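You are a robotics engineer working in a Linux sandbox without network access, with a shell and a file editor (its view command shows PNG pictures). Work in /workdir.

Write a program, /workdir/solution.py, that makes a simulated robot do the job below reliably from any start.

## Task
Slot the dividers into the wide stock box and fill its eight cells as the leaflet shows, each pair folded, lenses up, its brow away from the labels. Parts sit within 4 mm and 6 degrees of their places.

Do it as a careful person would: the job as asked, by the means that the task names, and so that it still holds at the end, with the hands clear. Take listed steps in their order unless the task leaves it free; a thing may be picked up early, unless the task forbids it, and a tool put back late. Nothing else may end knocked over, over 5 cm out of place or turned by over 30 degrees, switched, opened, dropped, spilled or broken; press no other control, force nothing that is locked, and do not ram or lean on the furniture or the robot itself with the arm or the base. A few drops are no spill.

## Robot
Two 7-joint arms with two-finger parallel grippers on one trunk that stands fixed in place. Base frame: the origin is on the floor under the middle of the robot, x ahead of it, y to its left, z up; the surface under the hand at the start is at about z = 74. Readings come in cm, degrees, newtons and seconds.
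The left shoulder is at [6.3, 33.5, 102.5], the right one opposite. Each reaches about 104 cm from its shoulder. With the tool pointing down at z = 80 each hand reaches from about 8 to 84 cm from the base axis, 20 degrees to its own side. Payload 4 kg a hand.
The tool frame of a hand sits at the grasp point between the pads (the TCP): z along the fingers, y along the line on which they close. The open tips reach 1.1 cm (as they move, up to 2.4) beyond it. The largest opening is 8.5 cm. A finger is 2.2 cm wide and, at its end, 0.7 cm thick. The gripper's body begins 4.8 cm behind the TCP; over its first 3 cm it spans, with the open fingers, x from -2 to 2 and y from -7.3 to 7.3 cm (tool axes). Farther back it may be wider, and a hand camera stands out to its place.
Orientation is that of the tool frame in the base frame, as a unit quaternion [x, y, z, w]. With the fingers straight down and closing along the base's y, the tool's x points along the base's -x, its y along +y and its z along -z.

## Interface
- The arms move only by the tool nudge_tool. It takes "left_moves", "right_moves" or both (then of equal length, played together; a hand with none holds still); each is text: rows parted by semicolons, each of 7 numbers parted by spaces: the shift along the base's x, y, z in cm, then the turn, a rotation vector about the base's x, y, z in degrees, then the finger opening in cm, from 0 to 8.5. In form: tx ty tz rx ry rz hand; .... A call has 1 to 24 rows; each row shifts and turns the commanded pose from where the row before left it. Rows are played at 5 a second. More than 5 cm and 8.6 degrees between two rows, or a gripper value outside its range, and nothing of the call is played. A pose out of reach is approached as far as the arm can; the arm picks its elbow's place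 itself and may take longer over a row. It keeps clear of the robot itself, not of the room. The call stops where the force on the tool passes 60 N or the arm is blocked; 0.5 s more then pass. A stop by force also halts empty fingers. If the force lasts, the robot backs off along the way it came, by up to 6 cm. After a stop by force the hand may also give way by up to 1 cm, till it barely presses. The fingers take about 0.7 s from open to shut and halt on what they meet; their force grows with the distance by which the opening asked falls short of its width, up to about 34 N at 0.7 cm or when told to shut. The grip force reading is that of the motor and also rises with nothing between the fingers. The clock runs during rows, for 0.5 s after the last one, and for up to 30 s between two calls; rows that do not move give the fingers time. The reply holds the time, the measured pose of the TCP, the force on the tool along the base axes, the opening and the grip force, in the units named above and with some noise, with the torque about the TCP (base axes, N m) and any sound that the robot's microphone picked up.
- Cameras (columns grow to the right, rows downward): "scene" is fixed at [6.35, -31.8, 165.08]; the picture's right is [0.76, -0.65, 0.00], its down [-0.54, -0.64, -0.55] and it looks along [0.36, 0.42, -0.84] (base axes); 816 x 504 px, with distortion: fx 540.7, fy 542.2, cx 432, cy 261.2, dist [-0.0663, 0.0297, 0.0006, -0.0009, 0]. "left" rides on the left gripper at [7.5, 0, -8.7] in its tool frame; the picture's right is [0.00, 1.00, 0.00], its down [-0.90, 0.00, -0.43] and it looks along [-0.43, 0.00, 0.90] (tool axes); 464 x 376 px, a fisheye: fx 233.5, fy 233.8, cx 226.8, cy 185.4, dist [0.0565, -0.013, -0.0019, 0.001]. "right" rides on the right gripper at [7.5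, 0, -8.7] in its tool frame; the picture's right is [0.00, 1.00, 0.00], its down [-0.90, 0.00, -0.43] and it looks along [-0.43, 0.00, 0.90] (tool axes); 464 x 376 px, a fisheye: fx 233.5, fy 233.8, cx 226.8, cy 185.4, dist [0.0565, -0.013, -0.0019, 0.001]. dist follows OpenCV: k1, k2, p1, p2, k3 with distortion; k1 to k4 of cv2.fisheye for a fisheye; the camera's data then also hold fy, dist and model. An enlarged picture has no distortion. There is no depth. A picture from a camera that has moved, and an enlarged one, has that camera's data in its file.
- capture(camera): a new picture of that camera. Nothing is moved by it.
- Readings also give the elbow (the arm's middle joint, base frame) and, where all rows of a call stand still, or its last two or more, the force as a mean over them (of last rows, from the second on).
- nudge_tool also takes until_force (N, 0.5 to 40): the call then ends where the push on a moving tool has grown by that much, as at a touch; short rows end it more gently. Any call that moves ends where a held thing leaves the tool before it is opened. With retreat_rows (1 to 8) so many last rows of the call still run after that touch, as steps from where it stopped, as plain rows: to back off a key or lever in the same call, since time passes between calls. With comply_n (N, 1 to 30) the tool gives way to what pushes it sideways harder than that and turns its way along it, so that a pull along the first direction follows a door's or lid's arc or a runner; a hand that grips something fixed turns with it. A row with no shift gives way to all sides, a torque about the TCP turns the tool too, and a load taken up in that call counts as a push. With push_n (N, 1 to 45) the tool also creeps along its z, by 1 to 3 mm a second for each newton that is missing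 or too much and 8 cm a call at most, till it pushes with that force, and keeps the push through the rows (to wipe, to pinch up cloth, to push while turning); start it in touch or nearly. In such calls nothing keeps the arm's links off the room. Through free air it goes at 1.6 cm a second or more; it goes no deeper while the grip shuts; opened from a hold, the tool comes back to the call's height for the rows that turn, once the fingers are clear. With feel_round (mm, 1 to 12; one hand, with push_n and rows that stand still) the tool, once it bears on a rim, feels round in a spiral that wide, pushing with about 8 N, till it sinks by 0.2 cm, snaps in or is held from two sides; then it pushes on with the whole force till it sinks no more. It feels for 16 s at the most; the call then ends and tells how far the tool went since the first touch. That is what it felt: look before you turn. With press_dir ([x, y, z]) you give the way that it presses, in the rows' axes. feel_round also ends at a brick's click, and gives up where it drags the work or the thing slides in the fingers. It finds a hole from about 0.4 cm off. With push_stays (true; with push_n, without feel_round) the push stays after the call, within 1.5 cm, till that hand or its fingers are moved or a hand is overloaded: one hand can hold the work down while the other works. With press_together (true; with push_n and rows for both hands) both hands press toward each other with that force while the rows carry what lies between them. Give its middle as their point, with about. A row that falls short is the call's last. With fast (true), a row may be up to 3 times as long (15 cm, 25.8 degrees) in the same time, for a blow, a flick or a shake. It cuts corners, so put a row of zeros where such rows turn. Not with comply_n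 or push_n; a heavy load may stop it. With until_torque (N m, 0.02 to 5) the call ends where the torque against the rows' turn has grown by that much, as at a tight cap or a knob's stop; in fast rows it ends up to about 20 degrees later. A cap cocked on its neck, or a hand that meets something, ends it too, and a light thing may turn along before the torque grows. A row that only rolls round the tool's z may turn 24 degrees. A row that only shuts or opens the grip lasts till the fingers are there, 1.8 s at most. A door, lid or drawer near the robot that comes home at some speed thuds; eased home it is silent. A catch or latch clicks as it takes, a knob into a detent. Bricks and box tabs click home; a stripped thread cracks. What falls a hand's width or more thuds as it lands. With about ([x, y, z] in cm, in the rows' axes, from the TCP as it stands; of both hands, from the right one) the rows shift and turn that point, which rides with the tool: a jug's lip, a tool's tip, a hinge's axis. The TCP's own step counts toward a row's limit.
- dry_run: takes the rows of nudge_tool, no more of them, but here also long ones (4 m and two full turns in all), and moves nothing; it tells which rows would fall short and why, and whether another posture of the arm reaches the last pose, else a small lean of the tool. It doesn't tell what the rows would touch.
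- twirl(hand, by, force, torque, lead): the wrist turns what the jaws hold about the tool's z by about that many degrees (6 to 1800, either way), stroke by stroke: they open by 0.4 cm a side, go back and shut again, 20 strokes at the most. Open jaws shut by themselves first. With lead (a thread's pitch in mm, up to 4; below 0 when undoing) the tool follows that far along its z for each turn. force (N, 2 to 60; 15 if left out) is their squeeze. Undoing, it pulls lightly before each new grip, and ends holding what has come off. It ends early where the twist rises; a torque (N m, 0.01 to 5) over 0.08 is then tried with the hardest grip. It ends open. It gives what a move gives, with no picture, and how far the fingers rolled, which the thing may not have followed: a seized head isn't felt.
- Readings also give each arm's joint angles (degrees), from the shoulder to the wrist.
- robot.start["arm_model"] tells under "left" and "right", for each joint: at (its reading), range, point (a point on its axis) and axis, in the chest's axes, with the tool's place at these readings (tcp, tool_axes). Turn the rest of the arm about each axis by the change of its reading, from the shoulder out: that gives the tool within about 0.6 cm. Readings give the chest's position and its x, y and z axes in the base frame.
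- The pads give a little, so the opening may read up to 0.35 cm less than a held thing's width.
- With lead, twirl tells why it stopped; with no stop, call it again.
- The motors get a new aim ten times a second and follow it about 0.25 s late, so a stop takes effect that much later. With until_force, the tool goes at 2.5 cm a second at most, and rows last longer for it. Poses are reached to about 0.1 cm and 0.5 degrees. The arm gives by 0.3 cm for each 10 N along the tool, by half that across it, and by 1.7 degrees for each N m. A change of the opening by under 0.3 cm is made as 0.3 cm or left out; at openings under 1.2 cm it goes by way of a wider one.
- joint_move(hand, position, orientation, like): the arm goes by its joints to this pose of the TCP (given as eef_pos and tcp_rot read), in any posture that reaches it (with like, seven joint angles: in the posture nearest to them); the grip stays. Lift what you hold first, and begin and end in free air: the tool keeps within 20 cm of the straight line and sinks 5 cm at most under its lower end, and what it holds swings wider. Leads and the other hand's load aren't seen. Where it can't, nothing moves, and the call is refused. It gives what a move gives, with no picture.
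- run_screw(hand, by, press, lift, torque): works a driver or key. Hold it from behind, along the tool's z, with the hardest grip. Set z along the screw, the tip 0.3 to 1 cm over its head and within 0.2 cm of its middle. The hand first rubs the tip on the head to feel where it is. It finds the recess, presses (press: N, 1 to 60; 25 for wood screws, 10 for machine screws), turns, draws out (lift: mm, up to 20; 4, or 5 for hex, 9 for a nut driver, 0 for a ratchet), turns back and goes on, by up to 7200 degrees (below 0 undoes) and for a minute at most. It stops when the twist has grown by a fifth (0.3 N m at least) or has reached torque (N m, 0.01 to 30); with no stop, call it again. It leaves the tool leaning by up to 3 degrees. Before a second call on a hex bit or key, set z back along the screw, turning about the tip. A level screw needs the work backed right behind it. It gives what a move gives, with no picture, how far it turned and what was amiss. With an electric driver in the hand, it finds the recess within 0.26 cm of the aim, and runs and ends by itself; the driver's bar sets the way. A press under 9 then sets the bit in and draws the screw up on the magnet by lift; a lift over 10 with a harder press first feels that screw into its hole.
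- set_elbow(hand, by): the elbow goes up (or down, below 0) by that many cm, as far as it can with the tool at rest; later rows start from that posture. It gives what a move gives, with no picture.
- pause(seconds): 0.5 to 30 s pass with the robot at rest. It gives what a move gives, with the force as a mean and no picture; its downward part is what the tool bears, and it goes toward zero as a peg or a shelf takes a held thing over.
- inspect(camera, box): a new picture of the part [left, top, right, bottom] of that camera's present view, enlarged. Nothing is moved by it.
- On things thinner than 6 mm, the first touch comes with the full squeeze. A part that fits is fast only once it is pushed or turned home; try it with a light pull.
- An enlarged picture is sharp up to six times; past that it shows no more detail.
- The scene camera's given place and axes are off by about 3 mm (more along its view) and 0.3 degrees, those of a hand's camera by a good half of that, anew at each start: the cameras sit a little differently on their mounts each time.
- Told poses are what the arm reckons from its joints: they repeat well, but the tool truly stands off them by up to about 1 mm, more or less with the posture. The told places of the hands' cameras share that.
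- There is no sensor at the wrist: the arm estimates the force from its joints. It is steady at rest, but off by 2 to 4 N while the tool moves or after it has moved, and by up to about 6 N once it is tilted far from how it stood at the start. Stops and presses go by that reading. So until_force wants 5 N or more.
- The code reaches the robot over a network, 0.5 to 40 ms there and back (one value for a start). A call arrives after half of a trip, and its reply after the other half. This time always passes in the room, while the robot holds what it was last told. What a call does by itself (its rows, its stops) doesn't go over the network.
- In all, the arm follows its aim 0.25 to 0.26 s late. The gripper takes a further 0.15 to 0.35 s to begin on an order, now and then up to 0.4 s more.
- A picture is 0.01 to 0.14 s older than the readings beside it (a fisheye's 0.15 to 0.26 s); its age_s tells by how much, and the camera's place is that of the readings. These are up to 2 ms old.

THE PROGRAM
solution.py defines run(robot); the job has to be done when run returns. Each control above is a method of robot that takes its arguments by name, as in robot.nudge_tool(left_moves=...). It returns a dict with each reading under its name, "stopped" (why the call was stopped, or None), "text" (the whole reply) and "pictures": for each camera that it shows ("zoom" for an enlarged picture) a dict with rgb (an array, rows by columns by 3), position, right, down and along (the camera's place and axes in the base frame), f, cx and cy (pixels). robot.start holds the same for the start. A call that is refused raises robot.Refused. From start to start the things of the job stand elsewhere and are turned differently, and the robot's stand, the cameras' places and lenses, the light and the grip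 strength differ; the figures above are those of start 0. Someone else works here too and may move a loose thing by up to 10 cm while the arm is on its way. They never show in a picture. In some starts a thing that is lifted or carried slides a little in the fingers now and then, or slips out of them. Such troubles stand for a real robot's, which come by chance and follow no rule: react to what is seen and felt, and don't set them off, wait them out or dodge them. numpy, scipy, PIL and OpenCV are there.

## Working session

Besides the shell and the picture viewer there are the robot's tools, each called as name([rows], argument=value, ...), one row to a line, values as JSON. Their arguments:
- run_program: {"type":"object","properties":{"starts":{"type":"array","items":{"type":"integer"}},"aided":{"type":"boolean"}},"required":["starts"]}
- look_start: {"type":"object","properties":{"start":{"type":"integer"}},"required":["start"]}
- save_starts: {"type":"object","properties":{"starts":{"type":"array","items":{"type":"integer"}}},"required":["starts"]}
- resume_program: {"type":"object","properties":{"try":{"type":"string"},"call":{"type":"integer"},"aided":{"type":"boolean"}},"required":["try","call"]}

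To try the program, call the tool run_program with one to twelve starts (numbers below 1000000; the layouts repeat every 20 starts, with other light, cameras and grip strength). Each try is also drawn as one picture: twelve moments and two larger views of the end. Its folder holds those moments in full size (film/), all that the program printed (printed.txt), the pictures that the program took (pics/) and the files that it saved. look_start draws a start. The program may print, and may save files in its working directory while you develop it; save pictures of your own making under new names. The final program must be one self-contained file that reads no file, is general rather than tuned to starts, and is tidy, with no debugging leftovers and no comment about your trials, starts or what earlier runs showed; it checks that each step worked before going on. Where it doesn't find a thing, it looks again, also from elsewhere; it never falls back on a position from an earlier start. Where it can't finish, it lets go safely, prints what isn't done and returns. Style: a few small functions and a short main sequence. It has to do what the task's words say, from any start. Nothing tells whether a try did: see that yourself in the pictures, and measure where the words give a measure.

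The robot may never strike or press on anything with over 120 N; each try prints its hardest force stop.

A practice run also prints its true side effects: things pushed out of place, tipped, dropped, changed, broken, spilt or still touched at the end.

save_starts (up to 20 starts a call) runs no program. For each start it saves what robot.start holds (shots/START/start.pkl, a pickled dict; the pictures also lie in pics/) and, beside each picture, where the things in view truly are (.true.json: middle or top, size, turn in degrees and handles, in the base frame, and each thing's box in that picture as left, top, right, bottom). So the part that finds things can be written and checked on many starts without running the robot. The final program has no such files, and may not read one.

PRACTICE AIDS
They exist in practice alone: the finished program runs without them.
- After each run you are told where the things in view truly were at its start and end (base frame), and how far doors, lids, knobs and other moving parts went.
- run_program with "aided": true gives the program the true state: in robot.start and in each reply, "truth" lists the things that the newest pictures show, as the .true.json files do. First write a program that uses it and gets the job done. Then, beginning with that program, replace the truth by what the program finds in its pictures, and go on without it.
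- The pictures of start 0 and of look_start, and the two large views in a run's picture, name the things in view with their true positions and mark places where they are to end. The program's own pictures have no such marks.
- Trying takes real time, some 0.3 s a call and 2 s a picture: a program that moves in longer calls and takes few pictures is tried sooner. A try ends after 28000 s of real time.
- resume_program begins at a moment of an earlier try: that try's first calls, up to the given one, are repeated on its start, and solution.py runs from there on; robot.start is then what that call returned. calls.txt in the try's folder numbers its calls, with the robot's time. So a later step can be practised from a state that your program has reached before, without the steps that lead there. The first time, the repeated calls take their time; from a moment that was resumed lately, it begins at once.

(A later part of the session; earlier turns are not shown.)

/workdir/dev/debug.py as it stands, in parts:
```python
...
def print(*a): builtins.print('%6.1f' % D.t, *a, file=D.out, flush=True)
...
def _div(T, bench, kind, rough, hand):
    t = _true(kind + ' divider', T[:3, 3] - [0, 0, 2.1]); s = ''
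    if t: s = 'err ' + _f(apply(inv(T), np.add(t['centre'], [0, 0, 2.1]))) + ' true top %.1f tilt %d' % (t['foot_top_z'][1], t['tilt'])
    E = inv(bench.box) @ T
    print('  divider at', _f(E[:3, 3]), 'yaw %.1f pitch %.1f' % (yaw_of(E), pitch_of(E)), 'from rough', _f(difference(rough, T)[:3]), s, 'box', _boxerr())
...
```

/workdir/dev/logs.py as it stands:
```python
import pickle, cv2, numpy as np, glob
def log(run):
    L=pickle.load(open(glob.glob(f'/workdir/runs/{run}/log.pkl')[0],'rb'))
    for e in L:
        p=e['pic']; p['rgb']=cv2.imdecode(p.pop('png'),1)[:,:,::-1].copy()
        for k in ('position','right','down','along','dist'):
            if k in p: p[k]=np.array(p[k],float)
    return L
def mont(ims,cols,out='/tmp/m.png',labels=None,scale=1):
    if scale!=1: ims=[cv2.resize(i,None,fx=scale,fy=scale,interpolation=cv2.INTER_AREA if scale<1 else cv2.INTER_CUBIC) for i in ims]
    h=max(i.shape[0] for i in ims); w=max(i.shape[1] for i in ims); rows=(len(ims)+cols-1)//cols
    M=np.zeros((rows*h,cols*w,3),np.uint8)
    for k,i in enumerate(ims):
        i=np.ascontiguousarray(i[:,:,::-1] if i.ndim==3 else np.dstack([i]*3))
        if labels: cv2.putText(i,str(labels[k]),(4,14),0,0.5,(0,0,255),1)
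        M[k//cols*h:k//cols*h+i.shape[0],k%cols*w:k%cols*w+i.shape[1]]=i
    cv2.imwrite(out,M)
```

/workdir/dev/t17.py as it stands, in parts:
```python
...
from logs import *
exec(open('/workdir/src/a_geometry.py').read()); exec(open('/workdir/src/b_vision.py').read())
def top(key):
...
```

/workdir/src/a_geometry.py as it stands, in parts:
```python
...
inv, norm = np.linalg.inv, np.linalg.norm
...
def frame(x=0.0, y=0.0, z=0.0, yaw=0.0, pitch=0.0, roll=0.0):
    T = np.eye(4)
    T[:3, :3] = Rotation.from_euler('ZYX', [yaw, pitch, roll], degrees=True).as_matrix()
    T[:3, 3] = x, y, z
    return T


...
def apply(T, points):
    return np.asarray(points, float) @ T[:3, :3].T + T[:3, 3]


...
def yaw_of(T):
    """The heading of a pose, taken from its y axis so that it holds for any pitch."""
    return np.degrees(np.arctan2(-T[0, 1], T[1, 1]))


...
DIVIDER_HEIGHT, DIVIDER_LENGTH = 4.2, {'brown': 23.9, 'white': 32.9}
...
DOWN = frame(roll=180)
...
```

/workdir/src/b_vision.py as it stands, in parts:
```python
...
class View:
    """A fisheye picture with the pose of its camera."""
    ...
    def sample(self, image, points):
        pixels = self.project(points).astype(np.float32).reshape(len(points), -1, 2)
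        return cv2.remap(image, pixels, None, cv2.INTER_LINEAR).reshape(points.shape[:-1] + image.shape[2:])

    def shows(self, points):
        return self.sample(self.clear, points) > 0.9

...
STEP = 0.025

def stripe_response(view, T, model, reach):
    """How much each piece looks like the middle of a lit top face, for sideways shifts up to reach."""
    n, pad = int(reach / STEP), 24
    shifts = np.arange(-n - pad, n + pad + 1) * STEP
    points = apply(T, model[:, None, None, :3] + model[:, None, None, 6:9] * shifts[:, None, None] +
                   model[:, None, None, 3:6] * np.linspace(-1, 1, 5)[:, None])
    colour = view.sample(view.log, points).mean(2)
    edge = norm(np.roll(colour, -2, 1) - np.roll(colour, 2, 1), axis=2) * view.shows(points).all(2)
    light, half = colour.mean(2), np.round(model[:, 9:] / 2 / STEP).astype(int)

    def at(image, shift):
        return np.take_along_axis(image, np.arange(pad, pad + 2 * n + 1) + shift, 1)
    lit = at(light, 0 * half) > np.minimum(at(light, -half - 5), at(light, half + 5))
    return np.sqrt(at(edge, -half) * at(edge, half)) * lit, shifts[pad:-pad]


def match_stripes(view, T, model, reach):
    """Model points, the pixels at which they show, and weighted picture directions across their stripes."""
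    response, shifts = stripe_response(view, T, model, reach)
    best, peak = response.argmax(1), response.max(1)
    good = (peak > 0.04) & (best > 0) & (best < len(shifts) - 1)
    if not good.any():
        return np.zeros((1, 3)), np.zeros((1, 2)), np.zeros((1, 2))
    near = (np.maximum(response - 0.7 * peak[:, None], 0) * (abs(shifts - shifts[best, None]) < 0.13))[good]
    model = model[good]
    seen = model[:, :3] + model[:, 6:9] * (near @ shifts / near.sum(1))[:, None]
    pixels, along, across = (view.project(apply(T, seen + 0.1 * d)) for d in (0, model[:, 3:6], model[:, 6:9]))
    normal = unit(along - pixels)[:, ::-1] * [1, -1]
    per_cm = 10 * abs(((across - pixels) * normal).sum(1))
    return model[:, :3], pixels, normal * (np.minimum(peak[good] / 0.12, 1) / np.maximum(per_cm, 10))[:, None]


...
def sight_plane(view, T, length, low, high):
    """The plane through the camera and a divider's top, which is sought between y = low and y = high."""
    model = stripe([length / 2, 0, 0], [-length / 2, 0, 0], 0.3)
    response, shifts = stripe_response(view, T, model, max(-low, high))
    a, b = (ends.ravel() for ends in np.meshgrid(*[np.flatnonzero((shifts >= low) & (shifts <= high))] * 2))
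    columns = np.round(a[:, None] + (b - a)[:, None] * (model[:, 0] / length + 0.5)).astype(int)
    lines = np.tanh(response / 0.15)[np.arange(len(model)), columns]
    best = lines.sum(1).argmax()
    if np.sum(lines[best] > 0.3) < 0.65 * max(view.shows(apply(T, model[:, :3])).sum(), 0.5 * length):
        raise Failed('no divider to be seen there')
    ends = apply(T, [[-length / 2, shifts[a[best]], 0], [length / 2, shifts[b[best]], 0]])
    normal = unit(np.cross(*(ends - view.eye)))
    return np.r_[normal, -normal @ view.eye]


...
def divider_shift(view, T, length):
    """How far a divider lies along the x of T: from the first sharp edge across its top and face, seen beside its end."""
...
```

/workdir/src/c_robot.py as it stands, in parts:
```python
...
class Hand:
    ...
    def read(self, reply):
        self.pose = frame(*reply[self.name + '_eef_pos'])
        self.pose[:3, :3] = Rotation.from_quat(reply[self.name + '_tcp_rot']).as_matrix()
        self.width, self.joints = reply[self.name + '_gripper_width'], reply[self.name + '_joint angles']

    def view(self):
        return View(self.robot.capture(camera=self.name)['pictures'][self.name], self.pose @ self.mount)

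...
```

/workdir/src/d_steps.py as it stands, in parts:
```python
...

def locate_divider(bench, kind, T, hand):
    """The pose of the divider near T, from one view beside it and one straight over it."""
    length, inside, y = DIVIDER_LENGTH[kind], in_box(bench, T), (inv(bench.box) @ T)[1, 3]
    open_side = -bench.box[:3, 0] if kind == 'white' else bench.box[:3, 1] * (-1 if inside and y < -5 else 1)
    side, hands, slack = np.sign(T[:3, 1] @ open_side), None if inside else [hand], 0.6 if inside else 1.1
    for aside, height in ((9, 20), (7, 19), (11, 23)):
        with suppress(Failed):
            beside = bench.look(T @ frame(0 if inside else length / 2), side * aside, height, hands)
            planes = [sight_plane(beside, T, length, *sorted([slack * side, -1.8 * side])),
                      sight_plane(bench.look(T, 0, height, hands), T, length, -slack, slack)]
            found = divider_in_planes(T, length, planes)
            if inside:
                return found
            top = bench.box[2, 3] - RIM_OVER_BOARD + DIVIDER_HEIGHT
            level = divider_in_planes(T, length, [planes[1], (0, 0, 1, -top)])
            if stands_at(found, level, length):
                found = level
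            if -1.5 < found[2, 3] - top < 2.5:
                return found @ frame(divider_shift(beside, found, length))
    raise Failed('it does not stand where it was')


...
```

```bash
cd /workdir; for s in 22 31; do echo "=== $s"; cut -c1-200 runs/015_start$s/out.txt | head -75; done
```

```text
=== 22
  25.3 box [35.70 3.48 78.29] 0.1 
  33.7 calibrated [35.54 3.69 78.28] 0.3 [0.04 -0.01 -0.12 0.33]
  55.8 survey 10
  55.8 == brown divider left call 35
  55.8   plan right yaw 0 grasp [-0.21 0.00 0.39]
  64.2     ends [-0.00 0.00 -0.00 0.38] True
  64.2   divider at [2.46 -38.48 0.70] yaw -0.2 pitch -0.0 from rough [-1.74 0.02 0.00] err [-0.10 0.01 0.14] true top 79.1 tilt 0 box 
  83.7   plan right yaw 0 grasp [-0.62 0.00 0.32]
  87.0   divider at [0.16 14.90 0.64] yaw 0.1 pitch 1.5 from rough [-0.00 0.26 -0.42] err [-0.30 0.04 0.54] true top 79.5 tilt 0 box 
  87.0     ends [-0.01 -0.15 0.01 -0.77] False
  90.5     stop call 56 right [35.03, 18.89, 80.32] F [-1.1, -1.3, 1.9] w 1.41 row 5 (right hand): the force on the tool changed
  91.7     stop call 57 right [35.03, 18.89, 80.31] F [-0.3, -1.3, 1.2] w 1.41 row 2 (right hand): the force on the tool changed
  91.7     feel left 1.02 w 1.41
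 100.0     stop call 63 right [34.64, 18.98, 82.65] F [-0.6, -0.4, 0.0] w 0.29 row 12 (right hand): the force on the tool change
 101.5     stop call 64 right [34.62, 18.94, 81.63] F [-1.0, -0.8, -1.5] w 0.32 row 2 (right hand): the force on the tool changed
 101.5     feel left 0.47 w 0.32
 104.9   plan right yaw 0 grasp [-0.62 0.00 0.32]
 107.7   divider at [0.04 14.91 1.92] yaw -0.1 pitch -5.8 from rough [0.00 -0.01 0.85] err [-0.09 0.02 0.53] true top 82.1 tilt 6 box 
 107.7     ends [0.03 -0.40 -0.01 2.03] False
 115.4     box support 0.63 insert_divider 24
 115.4     box support 0.59 insert_divider 24
 115.4     box support 0.34 insert_divider 24
 115.4     box support 0.64 insert_divider 24
 120.4     stop call 78 right [34.54, 18.91, 81.44] F [-1.3, -0.8, 1.3] w 0.32 row 13 (right hand): the force on the tool change
 121.7     stop call 79 right [34.56, 18.89, 80.82] F [-0.5, -0.9, 0.3] w 0.29 row 2 (right hand): the force on the tool changed
 122.7     stop call 80 right [34.58, 18.93, 80.81] F [-0.9, -1.2, 1.1] w 0.29 row 1 (right hand): the force on the tool changed
 122.7     feel left 0.67 w 0.29
 122.7 left brown divider: it did not go down
 131.5     feel left 0.19 w 0.32
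 135.2   plan right yaw 0 grasp [-0.21 0.00 0.39]
 138.8     ends [0.00 -0.16 -0.00 0.00] True
 138.8   divider at [2.77 -38.71 0.69] yaw -0.1 pitch -0.0 from rough [0.04 -0.03 0.11] err [0.06 0.04 0.03] true top 79.1 tilt 0 box 
 156.6   plan right yaw 0 grasp [-0.62 0.00 0.32]
 162.2   divider at [0.12 14.87 0.33] yaw 0.0 pitch 0.8 from rough [0.00 -0.07 -0.75] err [-0.19 0.03 0.79] true top 79.5 tilt 0 box 
 162.2     ends [-0.03 -0.60 -0.02 -0.95] False
 167.1     stop call 107 right [33.96, 18.79, 80.31] F [-0.6, -1.7, 1.8] w 1.36 row 5 (right hand): the force on the tool changed
 168.1     stop call 108 right [33.95, 18.82, 80.31] F [-1.1, -1.1, 1.7] w 1.36 row 2 (right hand): the force on the tool changed
 168.1     feel left 1.28 w 1.36
 168.1 left brown divider: the fingers did not come down beside it
 169.8   plan right yaw 0 grasp [-0.62 0.00 0.32]
 172.8   divider at [0.18 14.88 0.65] yaw -0.2 pitch 0.6 from rough [0.00 -0.01 0.33] err [-0.19 0.04 0.47] true top 79.5 tilt 0 box 
 172.8     ends [0.02 -0.33 -0.05 -0.57] True
 172.8 == brown divider middle call 113
 172.8   plan right yaw 0 grasp [-0.21 0.00 0.39]
 178.2     ends [0.00 -0.18 -0.00 0.37] True
 178.2   divider at [2.80 -42.17 0.70] yaw -0.7 pitch -0.0 from rough [-0.62 0.07 0.12] err [-0.02 -0.04 0.02] true top 79.1 tilt 0 box 
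 192.5     stop call 125 right [34.31, 4.03, 79.9] F [-0.2, -2.4, 1.0] w 0.29 row 13 (right hand): the force on the tool change
 192.5     feel left 0.23 w 0.29
 195.6   plan right yaw 0 grasp [-0.62 0.00 0.32]
 198.8   divider at [0.18 -0.05 0.93] yaw -0.1 pitch 0.1 from rough [0.00 -0.06 -0.20] err [-0.10 0.16 0.24] true top 79.5 tilt 0 box [0.02 -0.01 -0.07 -0.44]
 198.8     ends [-0.02 -0.14 -0.07 -0.20] True
 198.8 == brown divider right call 131
 198.8   plan right yaw 0 grasp [-0.21 0.00 0.39]
 204.7     ends [-0.19 -3.75 -0.19 -3.82] False
 209.8     ends [-0.20 -4.60 -0.18 -4.19] False
 215.3     ends [-0.12 -3.35 -0.13 -3.47] False
 215.3 right brown divider: it does not stand where it was
 243.2 survey 10
 243.2   plan right yaw 0 grasp [-0.21 0.00 0.39]
 251.8     ends [-0.15 -3.59 -0.13 -3.09] False
 258.4     ends [-0.22 -4.12 -0.21 -3.96] False
 265.0     ends [-0.16 -3.57 -0.14 -3.04] False
 265.0 right brown divider: it does not stand where it was
 292.5 survey 10
 292.5   plan right yaw 0 grasp [-0.21 0.00 0.39]
 301.2     ends [-0.16 -3.43 -0.17 -3.69] False
 307.3     ends [-0.23 -4.18 -0.25 -4.69] False
 314.2     ends [-0.13 -2.90 -0.15 -3.45] False
 314.2 right brown divider: it does not stand where it was
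 340.5 survey 10
 340.5   plan right yaw 0 grasp [-0.21 0.00 0.39]
 348.2     ends [-0.00 0.09 0.00 -0.02] True
 348.2   divider at [2.81 -45.98 0.70] yaw -1.0 pitch -0.0 from rough [-0.03 0.26 0.02] err [0.02 -0.01 0.05] true top 79.1 tilt 0 box 
 365.4   plan right yaw 0 grasp [-0.62 0.00 0.32]
 375.1   divider at [0.14 -15.06 0.87] yaw 0.0 pitch 0.3 from rough [0.00 -0.12 -0.22] err [-0.12 -0.09 0.27] true top 79.5 tilt 0 box 
=== 31
  24.6 box [55.46 13.97 78.49] 0.1 
  34.2 calibrated [55.53 13.77 78.36] -0.0 [0.03 0.07 -0.04 -0.04]
  55.9 survey 10
  55.9 == brown divider left call 35
  55.9   plan right yaw 0 grasp [-1.38 0.00 -0.03]
  63.7     ends [-0.00 -0.06 -0.00 -0.23] True
  63.7   divider at [2.74 -38.35 0.70] yaw -0.1 pitch -0.0 from rough [-1.86 -0.15 0.00] err [-0.08 -0.03 0.10] true top 79.1 tilt 0 box 
  78.8     stop call 47 right [54.03, 28.93, 81.28] F [-2.1, -2.0, 2.1] w 0.29 row 12 (right hand): the force on the tool change
  80.0     stop call 48 right [54.04, 28.92, 81.28] F [-2.2, -1.7, 0.6] w 0.29 row 2 (right hand): the force on the tool changed
  80.0     feel left 1.45 w 0.29
  80.0 left brown divider: it did not go down
  88.8     feel left 0.29 w 0.29
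  92.5   plan right yaw 0 grasp [-1.38 0.00 -0.03]
  96.1     ends [0.00 -0.02 0.00 -0.13] True
  96.1   divider at [2.78 -38.43 0.70] yaw 0.3 pitch -0.0 from rough [0.05 0.11 0.02] err [-0.03 -0.14 0.08] true top 79.1 tilt 0 box 
 114.5   plan left yaw 0 grasp [-0.62 0.00 0.32]
 122.5   divider at [0.03 14.90 0.57] yaw -0.1 pitch 0.4 from rough [0.00 0.33 -0.55] err [-0.01 -0.01 0.62] true top 79.5 tilt 0 box 
 122.5     ends [0.03 -0.45 -0.03 -0.62] True
 122.5 == brown divider middle call 72
 122.5   plan right yaw 0 grasp [-0.62 0.00 0.32]
 132.2     ends [0.00 -0.01 0.00 -0.07] True
 132.2   divider at [2.53 -42.49 0.70] yaw -0.7 pitch -0.0 from rough [-0.68 0.07 0.01] err [-0.06 -0.15 0.08] true top 79.1 tilt 0 box 
 146.9     feel left 0.18 w 0.29
 150.2   plan right yaw 0 grasp [-0.62 0.00 0.32]
 158.3   divider at [0.12 -0.00 1.12] yaw -0.1 pitch 0.1 from rough [0.00 -0.01 0.03] err [-0.04 -0.06 0.08] true top 79.5 tilt 0 box [0.02 0.06 -0.10 0.29]
 158.3     ends [0.01 0.05 -0.01 -0.01] True
 158.3 == brown divider right call 94
 158.3   plan right yaw 0 grasp [-0.62 0.00 0.32]
 165.5     ends [0.00 -0.34 0.00 -0.23] True
 165.5   divider at [3.04 -46.28 0.70] yaw -0.2 pitch -0.0 from rough [-0.85 0.02 0.00] err [-0.09 -0.10 0.10] true top 79.1 tilt 0 box 
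 182.0   plan right yaw 0 grasp [-0.62 0.00 0.32]
 185.2   divider at [0.14 -14.90 1.05] yaw 0.0 pitch 0.4 from rough [0.00 -0.19 -0.03] err [-0.15 -0.12 0.10] true top 79.5 tilt 0 box 
 185.2     ends [-0.01 0.03 0.00 -0.14] True
 185.2 == white divider near call 113
 185.2   plan left yaw 180 grasp [-2.82 0.00 0.32]
 198.6     ends [0.00 0.01 0.00 0.01] True
 198.6   divider at [15.40 -1.02 0.70] yaw -90.0 pitch -0.0 from rough [-0.56 -0.14 -0.01] err [-0.01 -0.07 0.06] true top 79.1 tilt 0 box [0.06 0.28 -0.06 0.09]
 211.9     feel left 0.21 w 0.29
 215.6   plan left yaw 180 grasp [-2.82 0.00 0.32]
 218.8   divider at [-5.81 0.26 1.30] yaw -89.8 pitch 0.3 from rough [-0.00 0.05 0.19] err [-0.04 -0.02 -0.10] true top 79.5 tilt 0 box [0.03 -0.20 -0.10 -0.05]
 218.8     ends [-0.15 0.12 -0.02 0.28] True
 218.8 == white divider middle call 133
 218.8   plan left yaw 180 grasp [-2.82 0.00 0.32]
 222.9     ends [-0.00 -0.23 -0.00 -0.40] True
 222.9   divider at [18.51 -3.75 0.70] yaw -89.8 pitch -0.0 from rough [3.09 -0.17 -0.05] err [-3.16 -0.03 0.10] true top 79.1 tilt 0 box 
 235.6     stop call 145 left [54.82, 16.42, 81.89] F [0.3, -2.8, 1.9] w 0.29 row 12 (left hand): the force on the tool changed
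 236.8     stop call 146 left [54.71, 16.54, 81.86] F [-0.1, -1.1, 0.5] w 0.29 row 3 (left hand): the force on the tool changed 
 236.8     feel left 2.29 w 0.29
 236.8 middle white divider: it did not go down
 243.6     feel left 0.24 w 0.33
 246.9   plan left yaw 180 grasp [-2.82 0.00 0.32]
 250.6     ends [0.00 0.16 0.00 0.27] True
 250.6   divider at [18.47 -3.57 0.70] yaw -89.7 pitch -0.0 from rough [0.33 0.00 0.00] err [-3.59 -0.02 0.10] true top 79.1 tilt 0 box 
 263.2     stop call 163 left [54.67, 16.28, 81.74] F [1.8, -2.5, 1.9] w 0.29 row 12 (left hand): the force on the tool changed
 264.4     stop call 164 left [54.85, 16.65, 81.7] F [0.7, -2.5, 0.8] w 0.29 row 3 (left hand): the force on the tool changed 
 264.4     feel left 2.28 w 0.29
 264.4 middle white divider: it did not go down
 271.5     stop call 167 left [73.3, 13.15, 80.51] F [0.7, 0.5, 1.4] w 0.29 row 10 (left hand): the force on the tool changed
 272.6     stop call 168 left [73.29, 13.12, 80.44] F [-1.5, 0.1, 1.2] w 0.29 row 2 (left hand): the force on the tool changed 
 272.6     feel left 1.22 w 0.29
 275.7   plan left yaw 180 grasp [-2.82 0.00 0.32]
 280.8     ends [0.00 0.12 0.00 0.06] True
 280.8   divider at [18.53 -3.58 0.70] yaw -89.6 pitch -0.0 from rough [0.12 -0.01 -0.01] err [-3.81 -0.02 0.10] true top 79.1 tilt 0 box 
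 294.5     stop call 182 left [54.74, 16.39, 81.77] F [0.3, -0.9, 0.2] w 0.29 row 12 (left hand): the force on the tool changed
 295.7     stop call 183 left [54.79, 16.47, 81.79] F [-2.0, -0.5, 0.7] w 0.29 row 3 (left hand): the force on the tool changed 
 295.7     feel left 2.22 w 0.29
 295.7 middle white divider: it did not go down
 305.7   plan left yaw 180 grasp [-2.82 0.00 0.32]
 310.7     ends [0.00 0.11 0.00 0.22] True
 310.7   divider at [18.48 -4.90 0.70] yaw -90.1 pitch -0.0 from rough [1.16 -0.01 0.00] err [-4.88 -0.01 0.10] true top 79.1 tilt 0 box 
 323.5     stop call 200 left [54.58, 16.23, 81.9] F [0.9, -0.2, 0.1] w 0.29 row 12 (left hand): the force on the tool changed
 324.6     stop call 201 left [54.72, 16.22, 81.87] F [-0.9, 0.1, 1.4] w 0.29 row 3 (left hand): the force on the tool changed 
 324.6     feel left 2.33 w 0.29
 324.6 middle white divider: it did not go down
 331.5     feel left 0.44 w 0.29
```

```bash
cd /workdir; cat > dev/show.py <<'E'
import sys; sys.path.insert(0,'/workdir/dev')
from logs import *
ims=[];lab=[];cache={}
cols,scale=int(sys.argv[1]),float(sys.argv[2])
for a in sys.argv[3:]:
    r,i=a.split(':')
    if r not in cache: cache[r]=log(r)
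    for k in i.split(','):
        e=cache[r][int(k)]; ims.append(e['pic']['rgb']); lab.append('%s %s %s'%(r,k,e['tag']))
mont(ims,cols,labels=lab,scale=scale)
E
python - <<'E'
import sys; sys.path.insert(0,'/workdir/dev')
from logs import *
for r in ('015_start22','015_start31'):
    print([(i,e['tag'][:3],round(e['t'])) for i,e in enumerate(log(r)) if 55<e['t']<230])
E
```

```text
[(15, 'sur', 56), (16, 'loc', 62), (17, 'loc', 64), (18, 'ins', 76), (19, 'loc', 86), (20, 'loc', 87), (21, 'ins', 96), (22, 'loc', 106), (23, 'loc', 108), (24, 'ins', 115), (25, 'loc', 137), (26, 'loc', 139), (27, 'ins', 149), (28, 'loc', 160), (29, 'loc', 162), (30, 'loc', 171), (31, 'loc', 173), (32, 'loc', 176), (33, 'loc', 178), (34, 'ins', 187), (35, 'loc', 197), (36, 'loc', 199), (37, 'loc', 202), (38, 'loc', 205), (39, 'loc', 207), (40, 'loc', 210), (41, 'loc', 213), (42, 'loc', 215), (43, 'sur', 220), (44, 'sur', 222), (45, 'sur', 225), (46, 'sur', 228)]
[(15, 'sur', 56), (16, 'loc', 62), (17, 'loc', 64), (18, 'ins', 74), (19, 'loc', 94), (20, 'loc', 96), (21, 'ins', 107), (22, 'loc', 121), (23, 'loc', 122), (24, 'loc', 129), (25, 'loc', 132), (26, 'ins', 142), (27, 'loc', 157), (28, 'loc', 158), (29, 'loc', 164), (30, 'loc', 166), (31, 'ins', 174), (32, 'loc', 184), (33, 'loc', 185), (34, 'loc', 197), (35, 'loc', 199), (36, 'ins', 207), (37, 'loc', 217), (38, 'loc', 219), (39, 'loc', 221), (40, 'loc', 223)]
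```

```bash
cd /workdir; python dev/show.py 3 1.3 015_start22:24,37,19,28 015_start31:39,18
```

```text
(no output)
```

View /tmp/m.png

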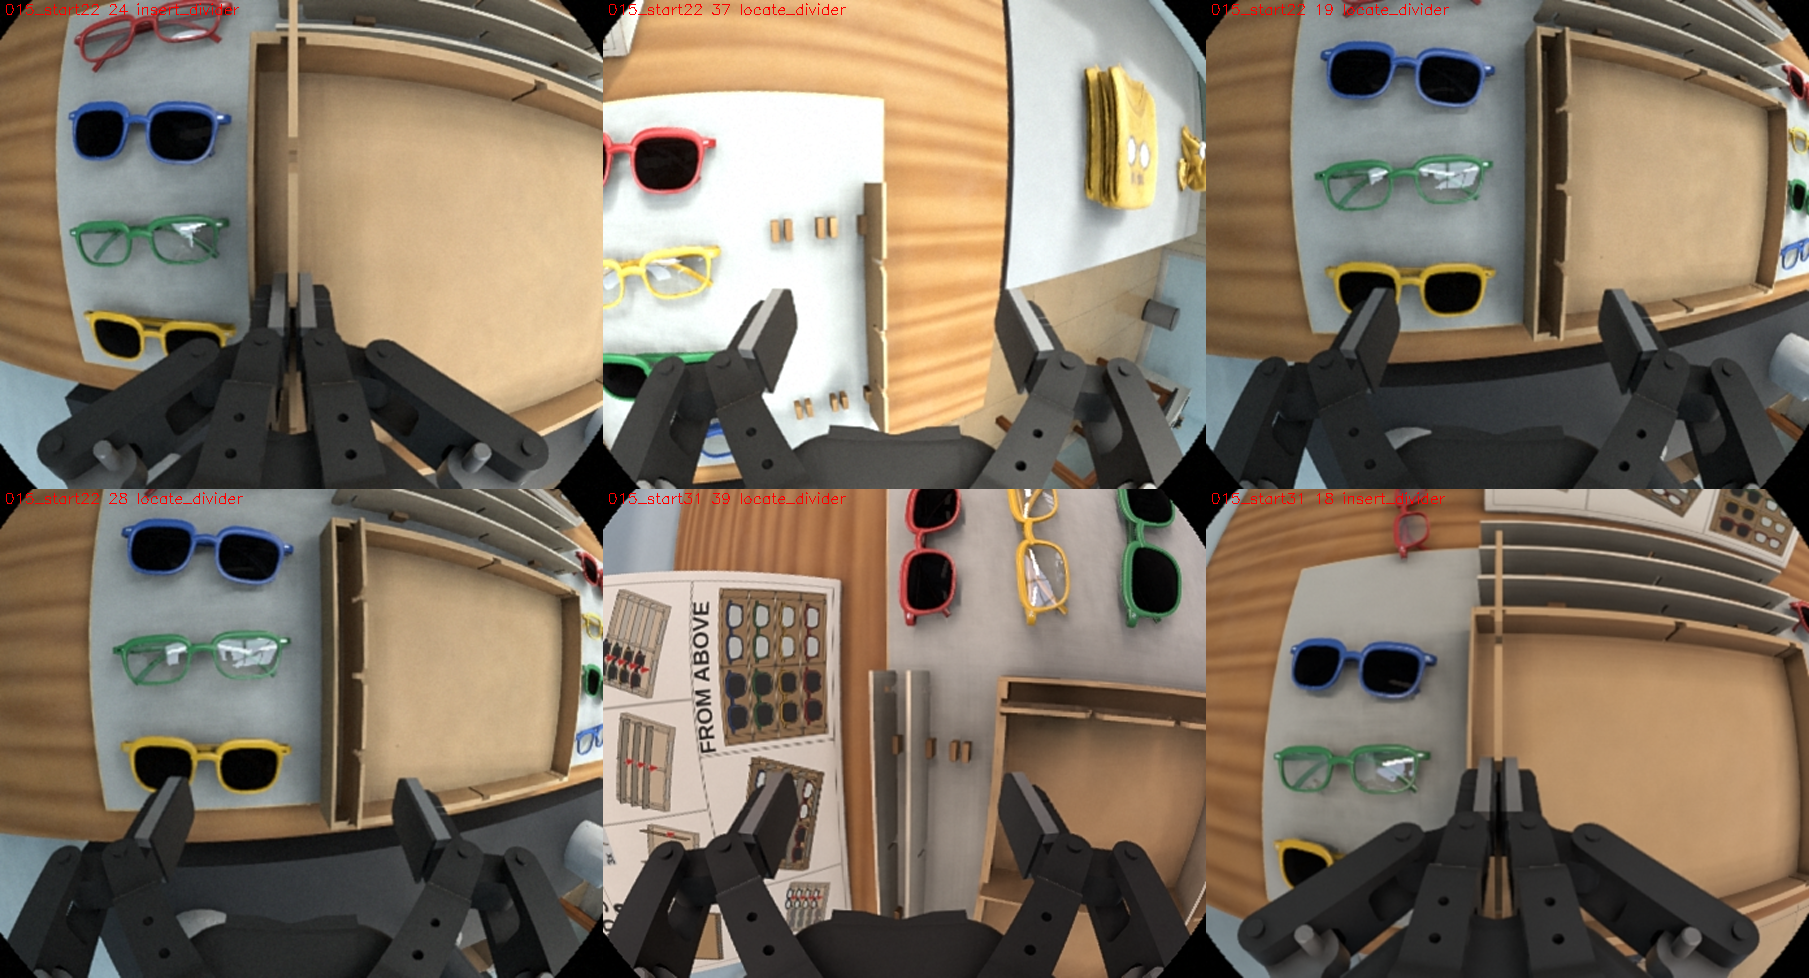

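```bash
cd /workdir; python - <<'E'
import re
p='src/b_vision.py'; s=open(p).read()
old=s[s.index('def stripe_response'):s.index('def match_stripes')]
new='''def cross_sections(view, T, model, shifts):
    """The colours across each piece of a model, and whether the picture shows them."""
    points = apply(T, model[:, None, None, :3] + model[:, None, None, 6:9] * shifts[:, None, None] +
                   model[:, None, None, 3:6] * np.linspace(-1, 1, 5)[:, None])
    return view.sample(view.log, points).mean(2), view.shows(points).all(2)


def stripe_response(view, T, model, reach):
    """How much each piece looks like the middle of a lit top face, for sideways shifts up to reach."""
    n, pad = int(reach / STEP), 24
    shifts = np.arange(-n - pad, n + pad + 1) * STEP
    colour, shown = cross_sections(view, T, model, shifts)
    edge = norm(np.roll(colour, -2, 1) - np.roll(colour, 2, 1), axis=2) * shown
    light, half = colour.mean(2), np.round(model[:, 9:] / 2 / STEP).astype(int)

    def at(image, shift):
        return np.take_along_axis(image, np.arange(pad, pad + 2 * n + 1) + shift, 1)
    lit = at(light, 0 * half) > np.minimum(at(light, -half - 5), at(light, half + 5))
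    return np.sqrt(at(edge, -half) * at(edge, half)) * lit, shifts[pad:-pad]


def brink_response(view, T, model, reach, side):
    """The same for a view from one side, where only the step from the shaded face to the lit top is clear."""
    shifts = np.arange(-int(reach / STEP), int(reach / STEP) + 1) * STEP
    (top, shown), (face, _), (lower, _) = (cross_sections(view, T, model, shifts + side * y) for y in (0.09, 0.21, 0.5))
    return np.minimum((top - face).mean(2), (top - lower).mean(2)).clip(0) * shown, shifts


'''
s=s.replace(old,new)
s=s.replace('''    response, shifts = stripe_response(view, T, model, max(-low, high))
''','''    aside, reach = apply(inv(T), view.eye)[1], max(-low, high)
    response, shifts = (stripe_response(view, T, model, reach) if abs(aside) < 4 else
                        brink_response(view, T, model, reach, np.sign(aside)))
''')
s=s.replace('lines = np.tanh(response / 0.15)[','lines = np.tanh(response / 0.2)[').replace('np.sum(lines[best] > 0.3)','np.sum(lines[best] > 0.2)')
open(p,'w').write(s)
E
cat > dev/t18.py <<'E'
import sys; sys.path.insert(0,'/workdir/dev'); sys.path.insert(0,'/workdir')
from logs import *
import matplotlib; matplotlib.use('Agg'); import matplotlib.pyplot as plt
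exec(open('/workdir/src/a_geometry.py').read()); exec(open('/workdir/src/b_vision.py').read())
prof=[]
for run in sys.argv[1:]:
    L=log(run); print(run)
    for i,e in enumerate(L):
        if e['tag']!='locate_divider': continue
        v=View(e['pic'],e['tool']@e['mount']); kind=e['cur'].split()[0]; Ln=DIVIDER_LENGTH[kind]
        hd=yaw_of(e['tool']@DOWN)
        for t in e['truth']:
            if t['name']!=kind+' divider' or t['tilt']>0.5: continue
            T=frame(*t['centre'][:2],t['foot_top_z'][1],hd+(t['yaw']-hd+90)%180-90)
            x,y,z=apply(inv(T),v.eye)
            if not 6<abs(y)<12: continue
            side=np.sign(y); ends=apply(T,[[-Ln/2,0,0],[Ln/2,0,0]]); 
            try: pl=sight_plane(v,T,Ln,*sorted([1.1*side,-1.8*side])); r=((ends@pl[:3]+pl[3])/pl[2]).round(2)
            except Failed: r='FAIL'
            sh=''
            if x>Ln/2-3:
                try: sh='%.2f'%divider_shift(v,T,Ln)
                except Failed: sh='FAIL'
                xs, face = np.arange(-4.5, 4.5, STEP), 0.15 * side
                points = [[(Ln / 2 + shift, face * (depth > 0), -depth) for depth in np.arange(0, 1.9, 0.3)] for shift in xs]
                colour = v.sample(v.log, apply(T, points))
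                prof.append((kind,xs,norm(ndimage.gaussian_filter1d(colour, 2, axis=0, order=1), axis=2).mean(1) * 10))
            print(i,kind,e['hand'][0],'top',t['foot_top_z'][1],'eye %.1f %.1f'%(x,y),r,sh)
fig,ax=plt.subplots(2,1,figsize=(12,7))
for k,xs,p in prof: ax[int(k=='white')].plot(xs,p,lw=0.6)
for a in ax: a.set_ylim(0,1.2); a.grid()
plt.savefig('/tmp/m.png',dpi=90)
E
python dev/t18.py 015_start20 015_start37 015_start22 015_start31 | paste - - | cut -c1-130
```

```text
Traceback (most recent call last):
  File "/workdir/dev/t18.py", line 3, in <module>
    import matplotlib; matplotlib.use('Agg'); import matplotlib.pyplot as plt
    ^^^^^^^^^^^^^^^^^
ModuleNotFoundError: No module named 'matplotlib'
```

View /tmp/m.png

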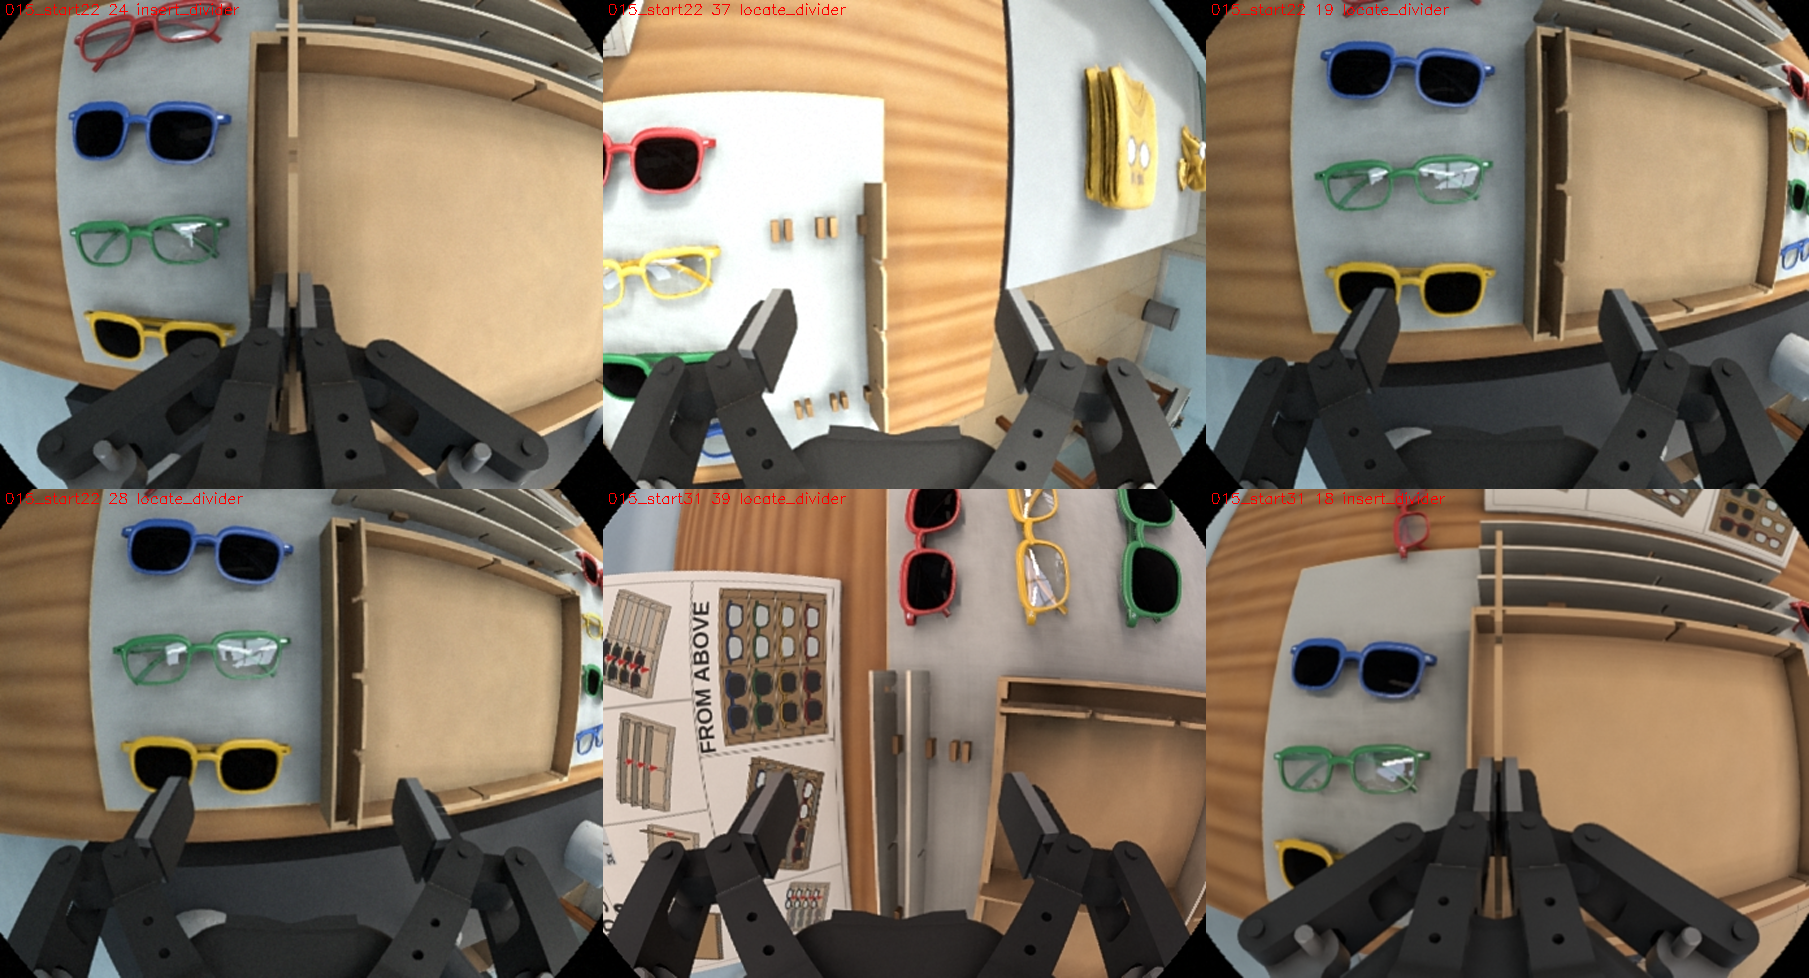

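```bash
cd /workdir; python - <<'E'
s=open('dev/t18.py').read()
s=s.replace("import matplotlib; matplotlib.use('Agg'); import matplotlib.pyplot as plt\n","")
s=s[:s.index('fig,ax')]+'''im=np.full((620,900,3),255,np.uint8); rng=np.random.default_rng(0)
for k,xs,p in prof:
    cv2.polylines(im,[np.c_[(xs+4.5)*100,300+310*(k=='white')-np.minimum(p,1.2)*240].astype(np.int32)],False,rng.integers(0,200,3).tolist())
for o in (300,610):
    for y in (0.2,0.5,1): cv2.line(im,(0,int(o-y*240)),(30,int(o-y*240)),(0,0,0))
cv2.imwrite('/tmp/m.png',im)
'''
open('dev/t18.py','w').write(s)
E
python dev/t18.py 015_start20 015_start37 015_start22 015_start31 | paste - - | cut -c1-130
```

```text
015_start20	16 brown r top 79.1 eye 13.9 9.1 [0.44 0.17] 0.10
17 brown r top 79.1 eye 2.1 6.9 [ 0.5  -0.07] 	19 brown l top 79.5 eye 0.1 8.7 [0.06 0.06] 
21 brown r top 79.1 eye 12.8 9.0 [0.33 0.06] 0.14	24 brown l top 79.5 eye 0.0 8.9 [0.11 0.11] 
26 brown r top 79.1 eye 12.1 8.8 [-0.11 -0.17] 0.06	29 brown r top 79.5 eye 0.1 -9.0 [-0.27  0.33] 
31 white r top 79.1 eye 16.6 9.0 [ 0.44 -0.05] 0.05	34 white r top 79.1 eye 16.7 8.6 [0.59 0.53] 0.22
34 white r top 79.1 eye 16.6 11.7 [0.52 0.57] 0.23	35 white r top 79.1 eye 0.1 6.0 [0.25 0.17] 
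37 white r top 79.1 eye 16.6 8.6 [0.29 0.29] 0.00	37 white r top 79.1 eye 16.5 11.7 [0.26 0.17] 0.02
38 white r top 79.1 eye 0.2 6.1 [0.16 0.16] 	40 white r top 79.1 eye 16.3 8.8 [0.11 0.11] 0.02
40 white r top 79.1 eye 16.2 11.9 [0.38 0.  ] -0.04	41 white r top 79.1 eye -0.0 6.1 [0.16 0.16] 
43 white r top 79.1 eye 16.3 8.8 [ 0.11 -0.17] -0.11	43 white r top 79.1 eye 16.3 11.9 [0.21 0.04] -0.09
44 white r top 79.1 eye -0.1 6.1 [0.08 0.33] 	46 white r top 79.1 eye 16.3 8.7 [-0.   -0.44] 0.05
46 white r top 79.1 eye 16.3 11.8 [ 0.17 -0.29] 0.01	49 white r top 79.1 eye 16.4 8.7 [0.89 0.71] 0.26
49 white r top 79.1 eye 16.5 11.7 [0.57 0.57] 0.26	50 white r top 79.1 eye 0.1 6.0 [0.08 0.25] 
015_start37	16 brown r top 79.1 eye 12.1 9.3 [ 0.37 -0.05] 0.03
17 brown r top 79.1 eye 0.0 7.2 [0.21 0.43] 	19 brown r top 79.5 eye 0.5 9.2 [ 0.22 -0.22] 
25 brown r top 79.5 eye 0.2 8.9 [0.   0.11] 	27 brown r top 79.1 eye 13.3 9.1 [0.05 0.05] 0.11
30 brown r top 79.5 eye 0.2 9.4 [0.05 0.11] 	32 brown r top 79.1 eye 12.3 9.3 [0.32 0.05] 0.02
35 brown r top 79.5 eye 0.3 -8.7 [-0.    0.35] 	37 white r top 79.1 eye 16.0 9.0 [0.28 0.06] 0.07
38 white r top 79.1 eye -0.5 6.3 [0.16 0.4 ] 	40 white r top 79.5 eye 0.1 9.2 [0.05 0.16] 
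42 white r top 79.1 eye 17.0 9.4 [0.48 0.11] 0.03	51 white r top 79.1 eye 16.8 11.6 [0.09 0.  ] -0.02
015_start22	16 brown r top 79.1 eye 14.0 8.9 [ 0.11 -0.11] 0.10
17 brown r top 79.1 eye 7.4 6.9 [0.15 0.15] 	19 brown r top 79.5 eye 0.5 8.6 [-0.11 -0.17] 
25 brown r top 79.1 eye 12.2 8.8 [0.06 0.11] -0.06	26 brown r top 79.1 eye 5.7 6.9 [0.07 0.  ] 
28 brown r top 79.5 eye 0.4 9.0 [0.34 0.4 ] 	30 brown r top 79.5 eye 0.4 8.9 [ 0.05 -0.  ] 
32 brown r top 79.1 eye 12.8 8.9 [0.06 0.  ] 0.01	35 brown r top 79.5 eye 0.3 8.8 [ 0.28 -0.34] 
37 brown r top 79.1 eye 12.2 8.4 [0.3  0.06] 0.04	39 brown r top 79.1 eye 12.3 6.5 [0.15 0.  ] -0.01
41 brown r top 79.1 eye 12.3 10.6 [0.11 0.11] -0.09	53 brown r top 79.1 eye 12.1 8.9 [0.11 0.17] 0.00
55 brown r top 79.1 eye 12.1 6.8 [0.21 0.14] -0.04	57 brown r top 79.1 eye 12.2 10.6 [0.22 0.22] -0.05
69 brown r top 79.1 eye 12.3 8.6 [0.29 0.12] 0.01	71 brown r top 79.1 eye 12.3 6.6 [0.15 0.15] 0.01
73 brown r top 79.1 eye 12.4 10.6 [0.16 0.16] -0.04	85 brown r top 79.1 eye 12.3 8.6 [0.18 0.06] -0.02
88 brown l top 79.5 eye -0.0 -8.7 [0.06 0.23] 	90 white l top 79.1 eye 16.9 -9.0 [ 0.55 -0.06] 0.03
93 white l top 79.5 eye 5.2 -8.9 [-0.11  0.11] 	95 white l top 79.1 eye 16.6 -9.2 [ 0.49 -0.05] 0.01
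98 white l top 79.1 eye 19.8 -8.7 [0.58 0.23] 0.11	98 white l top 79.1 eye 19.7 -11.8 [0.6 0.3] 0.26
101 white l top 79.1 eye 20.3 -8.7 [0.56 0.62] 3.97	101 white l top 79.1 eye 20.2 -11.7 [0.62 0.5 ] 0.32
104 white l top 79.1 eye 20.5 -8.6 [0.72 0.39] 4.02	104 white l top 79.1 eye 20.3 -11.6 [0.53 0.25] 0.23
107 white l top 79.1 eye 20.5 -8.7 [0.58 0.47] 0.18	107 white l top 79.1 eye 20.2 -11.7 [0.47 0.3 ] 0.25
110 white l top 79.1 eye 21.8 -8.6 [ 0.61 -0.  ] 0.16	110 white l top 79.1 eye 21.4 -11.7 [0.69 0.08] 0.21
113 white l top 79.1 eye 20.7 -8.8 [ 0.23 -0.  ] 4.05	113 white l top 79.1 eye 20.3 -11.9 [ 0.25 -0.  ] 0.15
015_start31	16 brown r top 79.1 eye 14.1 9.1 [0.33 0.33] 0.09
17 brown r top 79.1 eye 1.9 7.1 [0.5  0.14] 	19 brown r top 79.1 eye 11.9 8.9 [0.57 0.63] 0.04
20 brown r top 79.1 eye 0.1 6.9 [0.37 0.97] 	22 brown l top 79.5 eye 0.1 8.6 [0.35 0.12] 
24 brown r top 79.1 eye 12.7 9.0 [0.67 0.34] 0.06	27 brown l top 79.5 eye -0.0 9.0 [0.11 0.39] 
29 brown r top 79.1 eye 13.0 9.0 [0.69 0.75] 0.09	32 brown r top 79.5 eye 0.1 -8.8 [-0.11 -0.06] 
34 white l top 79.1 eye 17.1 -8.7 [ 0.11 -0.06] 0.02	34 white l top 79.1 eye 17.1 -11.8 [ 0.08 -0.08] 0.02
37 white l top 79.5 eye 0.0 -9.1 [ 0.11 -0.22] 	39 white l top 79.1 eye 16.5 -8.8 [0.57 0.4 ] 3.13
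39 white l top 79.1 eye 16.5 -11.9 [0.42 0.34] -0.11	42 white l top 79.1 eye 19.7 -8.9 [-0.11 -0.33] 3.59
45 white l top 79.1 eye 20.2 -8.8 [ 0.39 -0.06] 3.82	45 white l top 79.1 eye 20.0 -11.9 [0.08 0.04] 0.11
48 white l top 79.1 eye 20.1 -8.8 [ 0.22 -0.17] 0.14	48 white l top 79.1 eye 20.0 -11.9 [-0.04 -0.  ] 0.11
51 white l top 79.1 eye 21.4 -8.8 [-0.11  0.06] 4.01	51 white l top 79.1 eye 21.1 -11.9 [-0.29  0.13] 0.15
54 white l top 79.1 eye 21.6 -9.1 [ 0.65 -0.05] 4.07	57 white l top 79.1 eye 20.6 -8.8 [ 0.28 -0.11] 4.01
57 white l top 79.1 eye 20.2 -11.9 [0.04 0.08] 0.10	
```

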